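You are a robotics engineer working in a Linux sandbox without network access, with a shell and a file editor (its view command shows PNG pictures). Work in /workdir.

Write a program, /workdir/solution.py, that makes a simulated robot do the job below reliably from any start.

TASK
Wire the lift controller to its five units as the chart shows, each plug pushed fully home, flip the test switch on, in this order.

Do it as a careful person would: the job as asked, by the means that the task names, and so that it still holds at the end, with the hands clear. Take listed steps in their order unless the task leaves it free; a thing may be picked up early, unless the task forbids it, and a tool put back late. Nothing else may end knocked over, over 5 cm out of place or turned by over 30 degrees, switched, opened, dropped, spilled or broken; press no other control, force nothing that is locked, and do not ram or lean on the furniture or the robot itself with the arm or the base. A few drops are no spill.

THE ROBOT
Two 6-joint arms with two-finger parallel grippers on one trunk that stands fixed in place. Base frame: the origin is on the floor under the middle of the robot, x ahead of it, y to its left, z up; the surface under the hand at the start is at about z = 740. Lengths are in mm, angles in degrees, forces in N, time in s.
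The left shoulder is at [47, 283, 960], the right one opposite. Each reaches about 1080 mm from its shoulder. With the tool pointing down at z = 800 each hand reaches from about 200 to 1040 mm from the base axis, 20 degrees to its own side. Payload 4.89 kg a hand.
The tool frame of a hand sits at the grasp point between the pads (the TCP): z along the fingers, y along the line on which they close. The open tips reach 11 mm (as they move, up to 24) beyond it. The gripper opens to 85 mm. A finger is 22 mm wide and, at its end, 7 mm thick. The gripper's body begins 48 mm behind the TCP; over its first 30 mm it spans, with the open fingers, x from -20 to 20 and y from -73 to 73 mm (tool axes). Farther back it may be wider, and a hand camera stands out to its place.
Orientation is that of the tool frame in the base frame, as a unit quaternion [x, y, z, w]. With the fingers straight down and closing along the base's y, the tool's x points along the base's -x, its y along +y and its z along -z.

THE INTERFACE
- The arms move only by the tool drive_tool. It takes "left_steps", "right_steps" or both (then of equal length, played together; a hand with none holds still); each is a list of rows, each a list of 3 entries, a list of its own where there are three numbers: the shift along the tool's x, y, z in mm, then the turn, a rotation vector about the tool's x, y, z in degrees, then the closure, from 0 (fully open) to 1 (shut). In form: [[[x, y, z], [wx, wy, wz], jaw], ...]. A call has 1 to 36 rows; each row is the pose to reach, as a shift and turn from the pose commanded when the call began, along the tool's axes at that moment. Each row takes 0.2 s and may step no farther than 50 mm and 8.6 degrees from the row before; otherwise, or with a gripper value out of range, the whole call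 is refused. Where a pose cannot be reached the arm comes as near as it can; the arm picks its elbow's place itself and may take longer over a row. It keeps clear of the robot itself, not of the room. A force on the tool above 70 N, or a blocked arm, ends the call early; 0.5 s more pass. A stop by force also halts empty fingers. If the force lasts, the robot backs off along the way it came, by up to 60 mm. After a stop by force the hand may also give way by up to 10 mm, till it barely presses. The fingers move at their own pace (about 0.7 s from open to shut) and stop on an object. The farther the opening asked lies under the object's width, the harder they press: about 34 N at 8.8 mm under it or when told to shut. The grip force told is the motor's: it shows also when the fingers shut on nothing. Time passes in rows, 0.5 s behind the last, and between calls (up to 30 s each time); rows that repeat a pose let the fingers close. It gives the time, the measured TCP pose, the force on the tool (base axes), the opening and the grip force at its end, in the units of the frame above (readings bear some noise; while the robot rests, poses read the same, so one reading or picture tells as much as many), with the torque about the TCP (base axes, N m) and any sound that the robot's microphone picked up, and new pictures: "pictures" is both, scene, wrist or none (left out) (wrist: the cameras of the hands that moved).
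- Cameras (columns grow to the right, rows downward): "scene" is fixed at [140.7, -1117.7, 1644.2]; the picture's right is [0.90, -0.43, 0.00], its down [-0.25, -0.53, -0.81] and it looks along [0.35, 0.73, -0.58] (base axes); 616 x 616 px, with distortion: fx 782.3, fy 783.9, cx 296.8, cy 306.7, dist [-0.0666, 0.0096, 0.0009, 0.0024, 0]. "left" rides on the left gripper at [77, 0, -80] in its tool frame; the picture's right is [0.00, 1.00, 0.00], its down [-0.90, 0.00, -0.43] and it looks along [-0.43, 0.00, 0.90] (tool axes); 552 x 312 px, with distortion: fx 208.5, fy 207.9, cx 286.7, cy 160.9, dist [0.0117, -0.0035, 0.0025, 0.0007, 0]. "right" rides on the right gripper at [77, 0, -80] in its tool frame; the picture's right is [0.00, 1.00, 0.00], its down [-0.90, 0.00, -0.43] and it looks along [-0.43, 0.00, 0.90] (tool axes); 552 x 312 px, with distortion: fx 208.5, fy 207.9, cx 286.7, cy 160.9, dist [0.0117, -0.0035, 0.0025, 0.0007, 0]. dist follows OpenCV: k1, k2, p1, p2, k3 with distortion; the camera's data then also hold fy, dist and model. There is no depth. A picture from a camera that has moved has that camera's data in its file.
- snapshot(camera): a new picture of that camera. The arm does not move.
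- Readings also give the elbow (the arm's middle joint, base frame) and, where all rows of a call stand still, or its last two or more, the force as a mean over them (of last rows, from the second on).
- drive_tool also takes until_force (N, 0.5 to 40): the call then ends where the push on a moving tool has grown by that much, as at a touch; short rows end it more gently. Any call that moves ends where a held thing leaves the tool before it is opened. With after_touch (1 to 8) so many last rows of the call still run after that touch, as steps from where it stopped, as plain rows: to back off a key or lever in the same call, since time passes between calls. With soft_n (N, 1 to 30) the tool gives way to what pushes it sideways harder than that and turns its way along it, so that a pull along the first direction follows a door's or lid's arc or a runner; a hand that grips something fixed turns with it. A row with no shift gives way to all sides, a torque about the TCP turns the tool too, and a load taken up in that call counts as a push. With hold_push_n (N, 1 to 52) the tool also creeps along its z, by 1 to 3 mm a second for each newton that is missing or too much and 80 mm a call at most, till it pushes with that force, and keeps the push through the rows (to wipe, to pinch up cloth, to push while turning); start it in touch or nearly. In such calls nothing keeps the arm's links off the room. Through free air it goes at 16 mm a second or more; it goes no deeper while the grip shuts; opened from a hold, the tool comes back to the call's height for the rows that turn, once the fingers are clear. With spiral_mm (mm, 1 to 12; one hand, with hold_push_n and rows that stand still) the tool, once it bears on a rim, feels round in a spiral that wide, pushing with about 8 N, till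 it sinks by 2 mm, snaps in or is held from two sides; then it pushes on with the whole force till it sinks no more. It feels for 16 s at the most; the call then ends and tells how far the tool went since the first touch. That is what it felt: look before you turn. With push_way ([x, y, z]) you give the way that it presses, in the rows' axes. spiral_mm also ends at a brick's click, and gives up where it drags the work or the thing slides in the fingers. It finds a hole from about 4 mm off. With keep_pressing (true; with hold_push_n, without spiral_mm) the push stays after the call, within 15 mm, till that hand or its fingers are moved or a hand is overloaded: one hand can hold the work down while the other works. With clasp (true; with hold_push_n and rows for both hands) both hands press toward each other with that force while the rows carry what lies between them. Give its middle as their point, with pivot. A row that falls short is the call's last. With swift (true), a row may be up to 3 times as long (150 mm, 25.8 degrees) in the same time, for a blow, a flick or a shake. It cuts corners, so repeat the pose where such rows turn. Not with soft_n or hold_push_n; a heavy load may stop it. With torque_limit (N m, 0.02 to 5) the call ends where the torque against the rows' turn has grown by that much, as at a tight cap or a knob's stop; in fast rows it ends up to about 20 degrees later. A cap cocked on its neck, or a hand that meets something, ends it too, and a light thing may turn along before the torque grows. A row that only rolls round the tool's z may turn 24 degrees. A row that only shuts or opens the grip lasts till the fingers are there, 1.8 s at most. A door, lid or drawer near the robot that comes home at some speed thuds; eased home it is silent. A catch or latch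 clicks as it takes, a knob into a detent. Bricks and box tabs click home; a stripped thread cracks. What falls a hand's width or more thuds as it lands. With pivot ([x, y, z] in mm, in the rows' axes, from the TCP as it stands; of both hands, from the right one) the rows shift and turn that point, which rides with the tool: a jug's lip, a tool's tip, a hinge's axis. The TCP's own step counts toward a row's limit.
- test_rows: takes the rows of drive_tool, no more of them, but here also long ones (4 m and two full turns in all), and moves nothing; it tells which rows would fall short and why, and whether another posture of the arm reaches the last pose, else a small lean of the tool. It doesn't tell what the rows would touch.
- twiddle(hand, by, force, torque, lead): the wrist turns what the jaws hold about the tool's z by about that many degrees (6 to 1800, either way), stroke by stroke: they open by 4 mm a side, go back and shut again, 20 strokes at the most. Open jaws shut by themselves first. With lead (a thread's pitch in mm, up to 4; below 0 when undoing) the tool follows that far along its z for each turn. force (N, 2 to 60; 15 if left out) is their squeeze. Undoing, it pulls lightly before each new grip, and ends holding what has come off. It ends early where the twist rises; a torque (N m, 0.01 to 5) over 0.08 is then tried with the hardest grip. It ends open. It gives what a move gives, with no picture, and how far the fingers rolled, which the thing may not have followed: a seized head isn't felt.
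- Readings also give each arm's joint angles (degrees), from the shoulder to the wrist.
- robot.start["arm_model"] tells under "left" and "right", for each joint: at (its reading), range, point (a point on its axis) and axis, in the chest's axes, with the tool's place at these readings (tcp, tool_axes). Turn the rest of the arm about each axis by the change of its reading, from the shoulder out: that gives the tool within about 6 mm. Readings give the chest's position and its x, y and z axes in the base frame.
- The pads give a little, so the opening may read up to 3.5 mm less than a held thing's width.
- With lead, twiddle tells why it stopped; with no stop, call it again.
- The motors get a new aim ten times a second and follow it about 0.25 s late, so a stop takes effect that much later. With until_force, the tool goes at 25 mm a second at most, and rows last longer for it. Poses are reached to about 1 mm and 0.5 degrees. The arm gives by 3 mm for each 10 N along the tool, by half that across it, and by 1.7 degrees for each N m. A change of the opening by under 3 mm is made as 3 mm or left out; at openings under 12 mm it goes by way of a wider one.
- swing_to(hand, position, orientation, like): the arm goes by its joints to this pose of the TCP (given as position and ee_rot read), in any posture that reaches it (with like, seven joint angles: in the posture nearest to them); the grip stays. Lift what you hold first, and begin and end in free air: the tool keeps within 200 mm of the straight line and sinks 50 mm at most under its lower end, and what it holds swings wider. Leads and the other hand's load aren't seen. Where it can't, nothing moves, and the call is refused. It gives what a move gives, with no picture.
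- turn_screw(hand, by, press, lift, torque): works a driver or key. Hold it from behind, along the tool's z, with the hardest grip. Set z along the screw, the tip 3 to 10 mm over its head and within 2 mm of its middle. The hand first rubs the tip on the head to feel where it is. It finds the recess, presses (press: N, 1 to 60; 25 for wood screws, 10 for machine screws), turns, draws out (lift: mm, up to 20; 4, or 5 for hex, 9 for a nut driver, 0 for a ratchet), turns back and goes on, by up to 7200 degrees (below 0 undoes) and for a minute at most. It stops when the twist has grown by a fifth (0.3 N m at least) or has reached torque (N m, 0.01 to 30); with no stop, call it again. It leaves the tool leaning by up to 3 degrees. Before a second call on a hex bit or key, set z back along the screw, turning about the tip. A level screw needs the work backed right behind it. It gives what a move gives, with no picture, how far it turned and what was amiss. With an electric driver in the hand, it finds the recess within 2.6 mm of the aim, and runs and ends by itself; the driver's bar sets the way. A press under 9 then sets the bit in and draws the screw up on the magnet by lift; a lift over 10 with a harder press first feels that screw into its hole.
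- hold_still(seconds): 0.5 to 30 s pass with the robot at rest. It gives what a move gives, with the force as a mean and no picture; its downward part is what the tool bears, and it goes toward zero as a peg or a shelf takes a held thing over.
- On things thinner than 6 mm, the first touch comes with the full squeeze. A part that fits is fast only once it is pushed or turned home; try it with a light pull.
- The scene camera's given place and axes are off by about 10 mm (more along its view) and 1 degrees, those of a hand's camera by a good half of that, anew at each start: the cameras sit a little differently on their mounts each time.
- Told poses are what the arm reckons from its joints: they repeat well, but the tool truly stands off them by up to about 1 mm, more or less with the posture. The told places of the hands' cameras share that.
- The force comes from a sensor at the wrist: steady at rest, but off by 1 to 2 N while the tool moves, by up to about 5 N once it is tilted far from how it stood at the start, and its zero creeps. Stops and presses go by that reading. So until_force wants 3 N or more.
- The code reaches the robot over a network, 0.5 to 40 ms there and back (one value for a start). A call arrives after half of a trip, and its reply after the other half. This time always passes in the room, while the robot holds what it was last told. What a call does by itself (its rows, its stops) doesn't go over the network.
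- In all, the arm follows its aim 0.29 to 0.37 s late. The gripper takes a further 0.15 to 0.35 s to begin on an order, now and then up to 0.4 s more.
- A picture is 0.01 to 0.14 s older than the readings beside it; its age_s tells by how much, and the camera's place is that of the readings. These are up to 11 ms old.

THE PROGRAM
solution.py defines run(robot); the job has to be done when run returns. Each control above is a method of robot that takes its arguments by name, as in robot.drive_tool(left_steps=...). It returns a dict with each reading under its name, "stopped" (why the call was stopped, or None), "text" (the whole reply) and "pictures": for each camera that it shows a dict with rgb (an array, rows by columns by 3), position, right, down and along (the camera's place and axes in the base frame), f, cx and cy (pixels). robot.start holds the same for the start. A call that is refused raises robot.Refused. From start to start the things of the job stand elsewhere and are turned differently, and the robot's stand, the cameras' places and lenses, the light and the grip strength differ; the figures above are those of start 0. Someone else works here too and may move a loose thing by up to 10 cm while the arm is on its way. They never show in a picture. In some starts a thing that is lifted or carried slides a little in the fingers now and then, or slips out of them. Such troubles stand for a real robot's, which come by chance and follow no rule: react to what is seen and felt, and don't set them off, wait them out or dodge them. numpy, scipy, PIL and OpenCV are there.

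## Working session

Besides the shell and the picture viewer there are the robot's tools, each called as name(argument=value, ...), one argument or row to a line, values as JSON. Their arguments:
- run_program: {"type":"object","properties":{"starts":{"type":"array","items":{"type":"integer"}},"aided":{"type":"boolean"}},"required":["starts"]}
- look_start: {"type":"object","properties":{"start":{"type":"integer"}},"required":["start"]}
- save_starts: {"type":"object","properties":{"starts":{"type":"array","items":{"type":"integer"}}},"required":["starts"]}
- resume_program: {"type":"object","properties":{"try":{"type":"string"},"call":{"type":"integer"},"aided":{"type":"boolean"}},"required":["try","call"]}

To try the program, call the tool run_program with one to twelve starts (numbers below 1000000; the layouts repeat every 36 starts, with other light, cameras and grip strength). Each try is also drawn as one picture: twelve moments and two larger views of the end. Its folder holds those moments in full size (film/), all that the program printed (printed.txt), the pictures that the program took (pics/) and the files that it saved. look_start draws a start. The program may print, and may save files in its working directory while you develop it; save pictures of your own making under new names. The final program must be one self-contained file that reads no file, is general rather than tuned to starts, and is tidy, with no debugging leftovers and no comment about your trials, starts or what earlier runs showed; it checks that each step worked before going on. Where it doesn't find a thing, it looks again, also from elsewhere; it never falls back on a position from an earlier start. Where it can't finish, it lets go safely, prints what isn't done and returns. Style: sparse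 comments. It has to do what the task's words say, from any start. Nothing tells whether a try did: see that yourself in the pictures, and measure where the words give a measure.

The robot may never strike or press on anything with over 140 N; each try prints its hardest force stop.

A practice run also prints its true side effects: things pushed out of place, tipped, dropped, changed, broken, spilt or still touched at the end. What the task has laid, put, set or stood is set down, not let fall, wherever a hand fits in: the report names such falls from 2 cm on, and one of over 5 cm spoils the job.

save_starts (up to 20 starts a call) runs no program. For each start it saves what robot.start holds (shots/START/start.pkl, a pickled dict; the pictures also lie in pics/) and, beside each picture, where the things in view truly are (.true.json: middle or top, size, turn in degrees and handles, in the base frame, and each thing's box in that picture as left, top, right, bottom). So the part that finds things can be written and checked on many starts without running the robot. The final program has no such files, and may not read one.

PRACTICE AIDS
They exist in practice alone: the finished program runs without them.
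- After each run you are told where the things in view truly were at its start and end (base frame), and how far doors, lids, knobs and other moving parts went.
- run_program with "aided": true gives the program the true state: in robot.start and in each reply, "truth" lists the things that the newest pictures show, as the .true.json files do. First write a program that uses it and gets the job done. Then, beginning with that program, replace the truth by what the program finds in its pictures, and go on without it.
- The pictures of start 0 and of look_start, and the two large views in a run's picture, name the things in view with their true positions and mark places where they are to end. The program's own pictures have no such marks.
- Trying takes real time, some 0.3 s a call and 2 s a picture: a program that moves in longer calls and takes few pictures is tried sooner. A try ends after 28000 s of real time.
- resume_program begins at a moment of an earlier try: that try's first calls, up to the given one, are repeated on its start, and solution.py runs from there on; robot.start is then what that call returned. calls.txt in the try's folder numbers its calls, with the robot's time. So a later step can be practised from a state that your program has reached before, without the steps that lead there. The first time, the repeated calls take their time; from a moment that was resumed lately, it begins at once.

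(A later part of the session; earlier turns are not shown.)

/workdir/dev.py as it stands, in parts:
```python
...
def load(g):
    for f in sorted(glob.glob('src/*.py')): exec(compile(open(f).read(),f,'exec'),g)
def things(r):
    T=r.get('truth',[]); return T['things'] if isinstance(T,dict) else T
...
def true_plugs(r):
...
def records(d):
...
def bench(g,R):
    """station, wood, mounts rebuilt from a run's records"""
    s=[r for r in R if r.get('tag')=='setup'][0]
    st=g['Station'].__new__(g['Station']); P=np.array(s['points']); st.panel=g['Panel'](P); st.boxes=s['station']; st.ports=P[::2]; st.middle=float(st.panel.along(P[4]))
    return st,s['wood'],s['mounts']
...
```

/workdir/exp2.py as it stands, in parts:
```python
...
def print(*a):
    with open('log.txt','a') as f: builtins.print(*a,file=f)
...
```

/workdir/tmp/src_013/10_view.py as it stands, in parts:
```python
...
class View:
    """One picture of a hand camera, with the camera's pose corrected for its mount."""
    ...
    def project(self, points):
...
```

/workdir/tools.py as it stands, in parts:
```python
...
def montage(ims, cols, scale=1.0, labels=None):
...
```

```bash
cd /workdir && cat dev.py; ls runs | awk -F_ '{print $1}' | uniq -c; cat src/10_view.py; nproc
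```

```text
import glob, pickle, json, time, numpy as np, cv2
from tools import montage
np.set_printoptions(precision=2,suppress=True,linewidth=170)
def load(g):
    for f in sorted(glob.glob('src/*.py')): exec(compile(open(f).read(),f,'exec'),g)
def things(r):
    T=r.get('truth',[]); return T['things'] if isinstance(T,dict) else T
BGR={'red':(0,0,255),'blue':(255,0,0),'green':(0,200,0),'orange':(0,140,255),'purple':(200,0,160)}
def true_plugs(r):
    out=[]
    for t in things(r):
        if 'plug' in t['name']:
            c=np.array(t['centre']); col=t['name'].split()[0]; h=None
            for u in things(r):
                if u['name']==col+' lead':
                    C=np.array(u['corners']); e=C[np.argmin(np.linalg.norm(C-c,axis=1))]
                    if 21<np.linalg.norm(e-c)<27: h=(c-e)/np.linalg.norm(c-e)
            out.append((col,c,h,t.get('tilt')))
    return out
def draw_layout(lay,plugs=(),paths=(),z=2):
    im=np.where(lay.bare[...,None],np.array([200,220,230]),np.array([90,90,90])).astype(float)
    for c,s in lay.shares.items(): im=im*(1-s[...,None])+s[...,None]*np.array(BGR[c])
    im=cv2.resize(im.astype(np.uint8),None,fx=z,fy=z,interpolation=cv2.INTER_LINEAR)
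    px=lambda p:tuple(((lay.cells(np.array(p))[::-1]+.5)*z).astype(int).tolist())
    for p in paths:
        for q in p[::2]: cv2.circle(im,px(q),1,(0,0,0),-1)
    for p in plugs: cv2.arrowedLine(im,px(p.at(-11)),px(p.at(45)),(0,0,0),1,cv2.LINE_AA,tipLength=.15)
    return np.ascontiguousarray(im[::-1,::-1])
def records(d):
    out=[]
    with open(d+'/rec.pkl','rb') as f:
        while True:
            try: r=pickle.load(f)
            except EOFError: return out
            if r['kind']=='call':
                for p in (r['reply'].get('pictures') or {}).values(): p['rgb']=cv2.imdecode(p['rgb'],1)
            out.append(r)
def dbg(*a): pass
def keep(*a,**k): pass
def bench(g,R):
    """station, wood, mounts rebuilt from a run's records"""
    s=[r for r in R if r.get('tag')=='setup'][0]
    st=g['Station'].__new__(g['Station']); P=np.array(s['points']); st.panel=g['Panel'](P); st.boxes=s['station']; st.ports=P[::2]; st.middle=float(st.panel.along(P[4]))
    return st,s['wood'],s['mounts']
def snaps(R): return [r for r in R if r['kind']=='call' and r['name']=='snapshot']
      1 003
      1 004
      1 005
      1 006
      6 007
      1 008
      1 009
      1 010
      6 011
      1 012
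     12 013
      1 014
      1 015
     12 016
      1 017
     12 018
# ---------------------------------------------------------------- pictures

class View:
    """One picture of a hand camera, with the camera's pose corrected for its mount."""

    def __init__(self, side, picture, mount=None):
        self.side = side
        self.rgb = np.asarray(picture["rgb"])[:, :, :3].astype(np.float32)
        self.told_position = np.array(picture["position"], float)
        self.told_axes = np.array([picture[k] for k in ("right", "down", "along")], float).T
        self.focal = np.array([picture["f"], picture.get("fy", picture["f"])], float)
        self.centre = np.array([picture["cx"], picture["cy"]], float)
        self.dist = np.array(picture.get("dist", np.zeros(5)), float)
        self.set_mount(np.zeros(6) if mount is None else mount)

    def set_mount(self, mount):
        self.position = self.told_position + self.told_axes @ mount[:3]
        self.axes = self.told_axes @ Rotation.from_rotvec(mount[3:], degrees=True).as_matrix()

    def project(self, points):
        q = (np.asarray(points, float) - self.position) @ self.axes
        depth = np.maximum(q[..., 2], 1e-3)
        x, y = np.clip(q[..., 0] / depth, -2, 2), np.clip(q[..., 1] / depth, -2, 2)
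        k1, k2, p1, p2, k3 = self.dist
        r2 = x * x + y * y
        radial = np.clip(1 + r2 * (k1 + r2 * (k2 + r2 * k3)), 0.8, 1.2)
        u = x * radial + 2 * p1 * x * y + p2 * (r2 + 2 * x * x)
        v = y * radial + p1 * (r2 + 2 * y * y) + 2 * p2 * x * y
        pixels = np.stack([u, v], -1) * self.focal + self.centre
        return np.where(q[..., 2:] > 5, pixels, -1000.0)

    def rays(self, pixels):
        pixels = np.asarray(pixels, float)
        matrix = np.array([[self.focal[0], 0, self.centre[0]], [0, self.focal[1], self.centre[1]], [0, 0, 1]])
        flat = cv2.undistortPoints(pixels.reshape(-1, 1, 2), matrix, self.dist).reshape(pixels.shape)
        return np.concatenate([flat, np.ones(flat.shape[:-1] + (1,))], -1) @ self.axes.T

    def on_plane(self, pixels, point, normal=UP):
        rays = self.rays(pixels)
        reach = (np.asarray(point, float) - self.position) @ normal / (rays @ normal)
        return self.position + rays * reach[..., None]

    def sample(self, points, image=None):
        """The picture (or an image of its size) at a 2-D array of points in space; 0 outside."""
        pixels = self.project(points).astype(np.float32)
        return cv2.remap(self.rgb if image is None else image, pixels, None, cv2.INTER_LINEAR)


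def grid(origin, down, across, rows, cols):
    """Points of a plane: origin + rows * down + cols * across."""
    return (np.asarray(origin, float) + np.asarray(rows, float)[:, None, None] * down
            + np.asarray(cols, float)[None, :, None] * across)


2
```

```bash
cd /workdir && cat > mkinhand.py <<'E'
from dev import *
load(globals())
out=[]
for d in sorted(glob.glob('runs/01[368]_*')):
    R=records(d)
    try: st,wood,mounts=bench(globals(),R)
    except Exception: continue
    last=None; log=open(d+'/log.txt').read().split('\n')
    for i,r in enumerate(R):
        if r['kind']=='call' and r['name']=='snapshot': last=r
        if r.get('tag')=='closeup': cu=(last,r['plug'])
        if r.get('tag')=='inspect':
            pose=r['pose']; side=r['side']
            tp=[p for p in true_plugs(last['reply']) if p[0]==r['colour']]
            if not tp: continue
            mid=pose['position']+pose['axes']@r['prior']['middle']
            p=min(tp,key=lambda p:np.linalg.norm(p[1]-mid))
            t=[t for t in things(last['reply']) if 'plug' in t['name'] and np.allclose(t['centre'],p[1])][0]
            nxt=[l for l in log if ('pressed' in l or 'spiral' in l) and r['n']<int(l[1:].split()[0])<r['n']+18][:3]
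            out.append(dict(run=d[5:],n=r['n'],side=side,colour=r['colour'],prior=r['prior'],pose=pose,ahead=r['ahead'],pic=last['reply']['pictures'][side],wood=wood[side],mount=mounts[side],
               truth=t,h=p[2],high=pose['position'][2]>800,next=nxt,cupic=cu[0]['reply']['pictures'].get(side),cuplug=cu[1],cutruth=things(cu[0]['reply'])))
pickle.dump(out,open('tmp/inhand.pkl','wb')); print(len(out))
E
python3 mkinhand.py; cat > t29.py <<'E'
from dev import *
load(globals())
D=pickle.load(open('tmp/inhand.pkl','rb'))
H=[d for d in D if d['high']]
import collections
print(sorted(collections.Counter(d['truth']['tilt'] for d in H).items()))
for d in H:
    if d['truth']['tilt']<=86:
        mid=d['pose']['position']+d['pose']['axes']@d['prior']['middle']
        print(d['run'],d['n'],d['colour'],'tilt',d['truth']['tilt'],'dz',d['h'] is not None and round(np.degrees(np.arcsin(d['h'][2]))),np.array(d['truth']['centre'])-mid,d['ahead'],'|',' || '.join(l.split('] ',1)[1][8:90] for l in d['next']))
E
python3 t29.py
```

```text
761
[(67, 1), (76, 1), (78, 2), (79, 3), (80, 4), (82, 3), (83, 1), (85, 1), (86, 1), (88, 6), (89, 14), (90, 273), (91, 31), (92, 7), (93, 3), (94, 8), (95, 3), (97, 2), (99, 1)]
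013_start1 16 purple tilt 86 dz -5 [ 5.87  0.02 -1.04] -0.6000000000000547 | JOYSTICK -3.2:0 -0.3:4 -0.3:10 -0.3:14 -0.2:17 [-16.7  -0.6   3.1] ||  [ 8.29 -0.38  2.31] || JOYSTICK 4.3:1 4.3:13 4.4:19 5.0:23 8.1:19 [-19.1   3.2   1.8]
013_start1 249 purple tilt 79 dz False [3.22 0.5  2.7 ] 0.9999999999999396 | port 1 -3.0:1 1.2:0 4.6:2 6.6:11 6.6:14 7.3:15 [-15.1  -4.2   5.9] || port 1 7.3:8 7.3:11 7.2:17 8.0:19 8.4:26 10.3:26 10.4:30 11.7:33 11.8:37 14.9:32 [
013_start24 315 purple tilt 85 dz -7 [ 4.16 -0.02  0.79] 0.7999999999999403 | port 1 -2.7:0 1.5:0 4.5:3 6.2:9 6.7:13 7.7:15 [-15.1  -0.1   3.3] || port 1 7.8:5 7.8:11 7.8:17 10.6:14 [-14.   -0.3   1.1]
013_start5 222 green tilt 67 dz False [0.24 0.19 6.1 ] 0.19999999999994245 | port 5 -2.6:1 1.4:0 5.1:1 8.0:3 8.1:10 8.1:17 [-16.8  -2.1   3.1] || port 5 8.1:7 8.1:10 8.1:17 8.2:22 8.1:28 8.2:34 8.3:40 10.7:39 12.4:38 16.1:35 [-3
013_start7 110 green tilt 82 dz -7 [3.83 0.67 2.51] 0.39999999999994174 | port 5 -2.8:-0 0.6:0 4.8:2 6.5:9 6.8:14 6.8:16 [-15.6  -0.5   3.5] || port 5 6.8:9 6.9:12 7.3:17 7.8:21 9.4:24 12.4:18 [-18.1  -0.2   2.2]
013_start7 214 blue tilt 83 dz -7 [4.33 0.97 2.4 ] 0.7999999999999403 | port 2 -2.8:-0 1.7:-0 5.1:2 6.5:9 7.4:14 7.7:15 [-15.2   2.4   2.9] || port 2 7.7:4 7.7:12 7.7:15 8.9:18 12.1:14 [-13.8   1.7   1.3]
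016_start19 232 blue tilt 76 dz -12 [ 8.54  0.59 -0.99] 1.7999999999999368 | TILT -2.5:0 0.4:4 3.3:1 7.5:1 10.6:1 15.4:1 [-1.3 -0.2  0.9] || TILT 15.4:1 [-1.4  0.   1. ]
018_start26 101 purple tilt 82 dz -9 [ 3.46 -0.13  1.72] -0.20000000000005613 | JOYSTICK -3.0:0 0.5:1 4.2:1 6.2:8 7.2:11 7.8:17 [-16.9   0.9   2.1] || JOYSTICK 7.7:3 7.8:11 7.8:15 8.1:21 8.5:26 9.0:29 snap 13.7:22 13.7:24 [-23.8   2.
018_start28 206 green tilt 80 dz False [4.45 0.32 3.1 ] 1.5999999999999375 | port 5 -3.5:-0 0.8:-0 5.1:-0 6.4:9 6.4:12 6.5:16 [-16.3   1.3   3.2] ||  6.61 [10.58  0.84  2.35]
018_start28 329 purple tilt 80 dz -10 [2.27 0.1  2.69] 0.599999999999941 | port 1 -3.3:-0 1.0:0 5.2:0 6.8:7 6.9:13 7.2:17 [-16.9   0.9   5.7] ||  7.24 [10.88  0.23  1.63]
018_start28 351 purple tilt 80 dz -10 [1.73 0.22 3.08] 0.39999999999994174 | port 1 -3.6:0 1.0:0 5.1:1 6.8:7 6.9:13 7.0:16 [-16.4   0.3   6.3] ||  7.0 [10.57  0.63  1.95]
018_start28 378 purple tilt 79 dz -12 [2.49 0.27 2.9 ] 0.39999999999994174 | port 1 -3.6:-1 0.5:-0 4.4:-0 6.6:9 6.7:14 6.6:17 [-17.   -0.8   6.4] ||  6.63 [10.41  0.63  2.43]
018_start28 400 purple tilt 80 dz -10 [1.72 0.28 2.85] -0.4000000000000554 | port 1 -3.0:0 1.2:1 4.5:0 6.5:9 6.5:15 6.5:17 [-17.2   1.2   7.5] ||  6.58 [ 9.59 -0.37  1.89]
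018_start28 426 purple tilt 78 dz -12 [2.32 0.23 2.69] -5.684341886080802e-14 | port 1 -3.1:0 1.1:0 5.3:1 5.7:9 5.6:16 [-16.    0.7   5.9] ||  5.63 [10.73  0.13  3.34]
018_start28 446 purple tilt 79 dz -10 [ 1.49 -0.47  4.22] 0.599999999999941 | port 1 -3.1:0 0.9:0 5.2:0 7.5:6 7.5:14 7.6:16 [-16.    0.1   6.3] ||  7.58 [11.35 -0.77  1.41]
018_start28 472 purple tilt 78 dz -12 [ 2.7  -0.27  2.6 ] 0.39999999999994174 | port 1 -3.3:-1 0.7:-1 4.8:0 6.8:7 6.8:14 6.9:17 [-17.2   0.5   6.8] ||  6.89 [ 9.96 -0.87  2.23]
018_start28 494 purple tilt 82 dz -10 [ 2.06 -0.63  2.36] 0.39999999999994174 | port 1 -2.2:0 0.9:1 4.7:2 6.7:9 7.2:12 7.5:15 8.0:19 [-18.7  -0.3   1.5] || port 1 8.0:7 8.0:10 8.0:17 8.7:21 snap 11.3:21 11.4:23 [-23.3  -0.3   2.2]
```

```bash
cd /workdir && cat > t29.py <<'E'
from dev import *
load(globals())
D=pickle.load(open('tmp/inhand.pkl','rb'))
H=[d for d in D if d['high']]
for d in H:
    if d['truth']['tilt']>=93:
        mid=d['pose']['position']+d['pose']['axes']@d['prior']['middle']
        print(d['run'],d['n'],d['colour'],'tilt',d['truth']['tilt'],'dz',d['h'] is not None and round(np.degrees(np.arcsin(d['h'][2]))),np.array(d['truth']['centre'])-mid,d['ahead'] and round(d['ahead'],1),'|',' || '.join(l.split('] ',1)[1][8:90] for l in d['next']))
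# crops
sel=[d for d in H if d['truth']['tilt']<=82][:9]+[d for d in H if d['truth']['tilt']>=95][:6]+[d for d in H if d['truth']['tilt']==90][::30][:9]
ims=[];lab=[]
for d in sel:
    v=View(d['side'],d['pic'],d['mount']); mid=d['pose']['position']+d['pose']['axes']@d['prior']['middle']
    c=v.project(mid).astype(int); im=d['pic']['rgb'][max(c[1]-40,0):c[1]+50,c[0]-30:c[0]+30,::-1]
    ims.append(cv2.resize(np.ascontiguousarray(im),(180,270),interpolation=cv2.INTER_CUBIC)); lab.append(str(d['truth']['tilt']))
cv2.imwrite('tmp/a.png',montage(ims,8,1,lab))
E
python3 t29.py
```

```text
013_start1 223 green tilt 95 dz False [ 6.31 -0.6  -0.29] 1.8 | port 5 -2.6:1 1.1:0 3.6:6 4.3:9 5.4:12 5.7:14 5.7:15 6.2:18 [-17.9   4.6   0.1] || port 5 6.3:7 6.2:13 6.4:19 8.9:16 10.3:18 [-18.3   4.1   0.8]
013_start11 155 purple tilt 93 dz 2 [3.7  0.52 3.9 ] 2.6 | port 1 -3.1:0 0.8:1 4.4:0 5.1:10 5.1:16 [-16.3   2.3   4.1] || port 1 5.1:7 5.0:13 5.0:20 5.1:24 6.8:26 8.1:27 8.6:30 10.4:32 11.7:32 13.2:33 15.
013_start24 136 red tilt 94 dz 5 [4.35 0.46 0.89] 0.4 | port 4 -3.3:0 1.3:-0 3.6:3 6.0:8 7.3:13 8.1:12 9.2:13 10.2:13 [-13.    1.8   0. ]
013_start3 247 green tilt 93 dz 5 [ 7.69 -0.54  0.99] 3.0 | port 5 -3.2:0 1.0:0 3.6:5 4.4:8 5.6:10 7.6:10 9.9:10 [-9.9  0.3  0.8]
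013_start31 266 orange tilt 95 dz 5 [ 6.63 -0.39 -1.1 ] -0.4 | port 3 -3.1:0 0.8:1 2.9:6 3.5:11 4.0:14 4.3:16 [-15.6  -0.9   2.2] || port 3 4.3:6 4.3:13 4.4:17 7.0:17 9.0:16 [-16.2  -1.2   2.2]
013_start5 168 green tilt 94 dz 5 [5.7  0.78 1.39] 1.6 | HORN -2.7:1 1.0:1 3.7:4 5.3:5 6.4:8 7.3:11 9.7:10 11.2:10 [-9.6 -0.6 -0.2]
013_start7 96 green tilt 94 dz 2 [6.64 0.99 3.41] 4.4 | 
016_start12 229 red tilt 94 dz 5 [ 6.56 -0.47  0.41] 0.2 | port 4 -3.0:0 1.2:1 2.6:6 3.7:9 4.7:14 5.0:16 [-16.1  -3.9   3.5] || port 4 4.9:5 5.0:9 5.0:16 8.1:15 snap 9.0:16 9.9:21 9.8:23 9.8:27 [-26.8  -3.3   5
016_start13 132 green tilt 97 dz 5 [7.49 0.24 1.6 ] 3.4 | HORN -3.0:0 1.3:0 2.9:7 2.9:14 3.0:19 [-19.   -1.4   3.3] ||  2.91 [12.58 -0.27 -2.24] || HORN 8.4:1 8.4:11 10.2:14 snap 12.1:14 12.3:19 12.3:26 [-25.9  -3.3   7.4]
016_start13 270 orange tilt 94 dz 5 [6.28 0.24 0.7 ] 1.0 | port 3 -3.1:0 0.9:0 4.0:3 5.5:9 6.3:13 7.1:16 [-15.7   3.1  -0.5] || port 3 7.2:4 7.2:11 9.2:11 snap 10.8:10 10.9:17 10.9:21 11.0:24 [-23.8   4.9   1.9
016_start14 226 purple tilt 97 dz False [4.71 0.58 2.7 ] 2.0 | port 1 -2.5:1 1.0:0 3.5:4 3.5:12 3.5:15 3.5:19 [-18.9  -4.7   2. ] ||  3.56 [12.81 -0.81 -3.02] || port 1 8.7:2 8.7:12 10.0:15 snap 12.3:15 12.6:17 12.8:24 [-24.1  -4.8   5.5]
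016_start20 17 orange tilt 94 dz 5 [ 7.93 -0.4   0.39] 2.8 | BEACON -2.5:0 0.9:1 3.9:5 5.0:8 6.0:11 6.5:14 7.1:16 [-15.8   2.9   1.4] || BEACON 7.1:4 7.1:10 7.3:16 snap 9.9:15 11.4:17 11.4:23 11.4:27 [-27.    3.7   3.2]
018_start21 173 green tilt 99 dz 10 [ 6.47 -0.38  2.51] 2.2 | HORN -2.3:-0 1.2:0 3.0:7 3.0:15 3.0:15 3.1:18 [-18.1  -1.6   2.4] ||  3.25 [10.65  0.4  -5.34]
018_start26 245 orange tilt 93 dz 2 [ 6.16 -0.55 -0.  ] -0.6 | BEACON -3.4:0 0.5:1 2.9:7 3.9:11 4.3:13 4.6:14 5.3:16 [-16.3   0.4   1.3] || BEACON 5.3:7 5.3:11 5.4:16 8.0:15 snap 9.4:16 9.6:23 9.6:22 9.6:26 [-25.8   0.9   
018_start32 16 purple tilt 94 dz 2 [ 6.31 -1.07  0.1 ] 0.8 | JOYSTICK -3.1:0 0.7:0 3.9:4 5.1:7 6.1:10 6.5:13 7.0:15 8.2:15 9.1:15 snap 10.2:14 
018_start32 258 green tilt 95 dz False [ 4.93 -1.08 -0.51] -0.6 | port 5 -3.1:1 0.6:1 3.0:6 4.1:9 4.8:12 5.2:14 5.8:17 [-17.1   4.1   0.2] || port 5 5.8:5 5.9:9 5.8:16 snap 8.6:14 9.7:18 9.7:22 9.7:25 [-25.4   5.5   3.2]
018_start35 205 red tilt 94 dz 5 [ 6.48 -0.07 -0.7 ] 0.2 | port 4 -3.0:0 0.9:1 3.1:6 4.0:10 5.4:13 5.6:14 7.2:13 7.6:13 snap 9.5:14 9.6:19 9.
```

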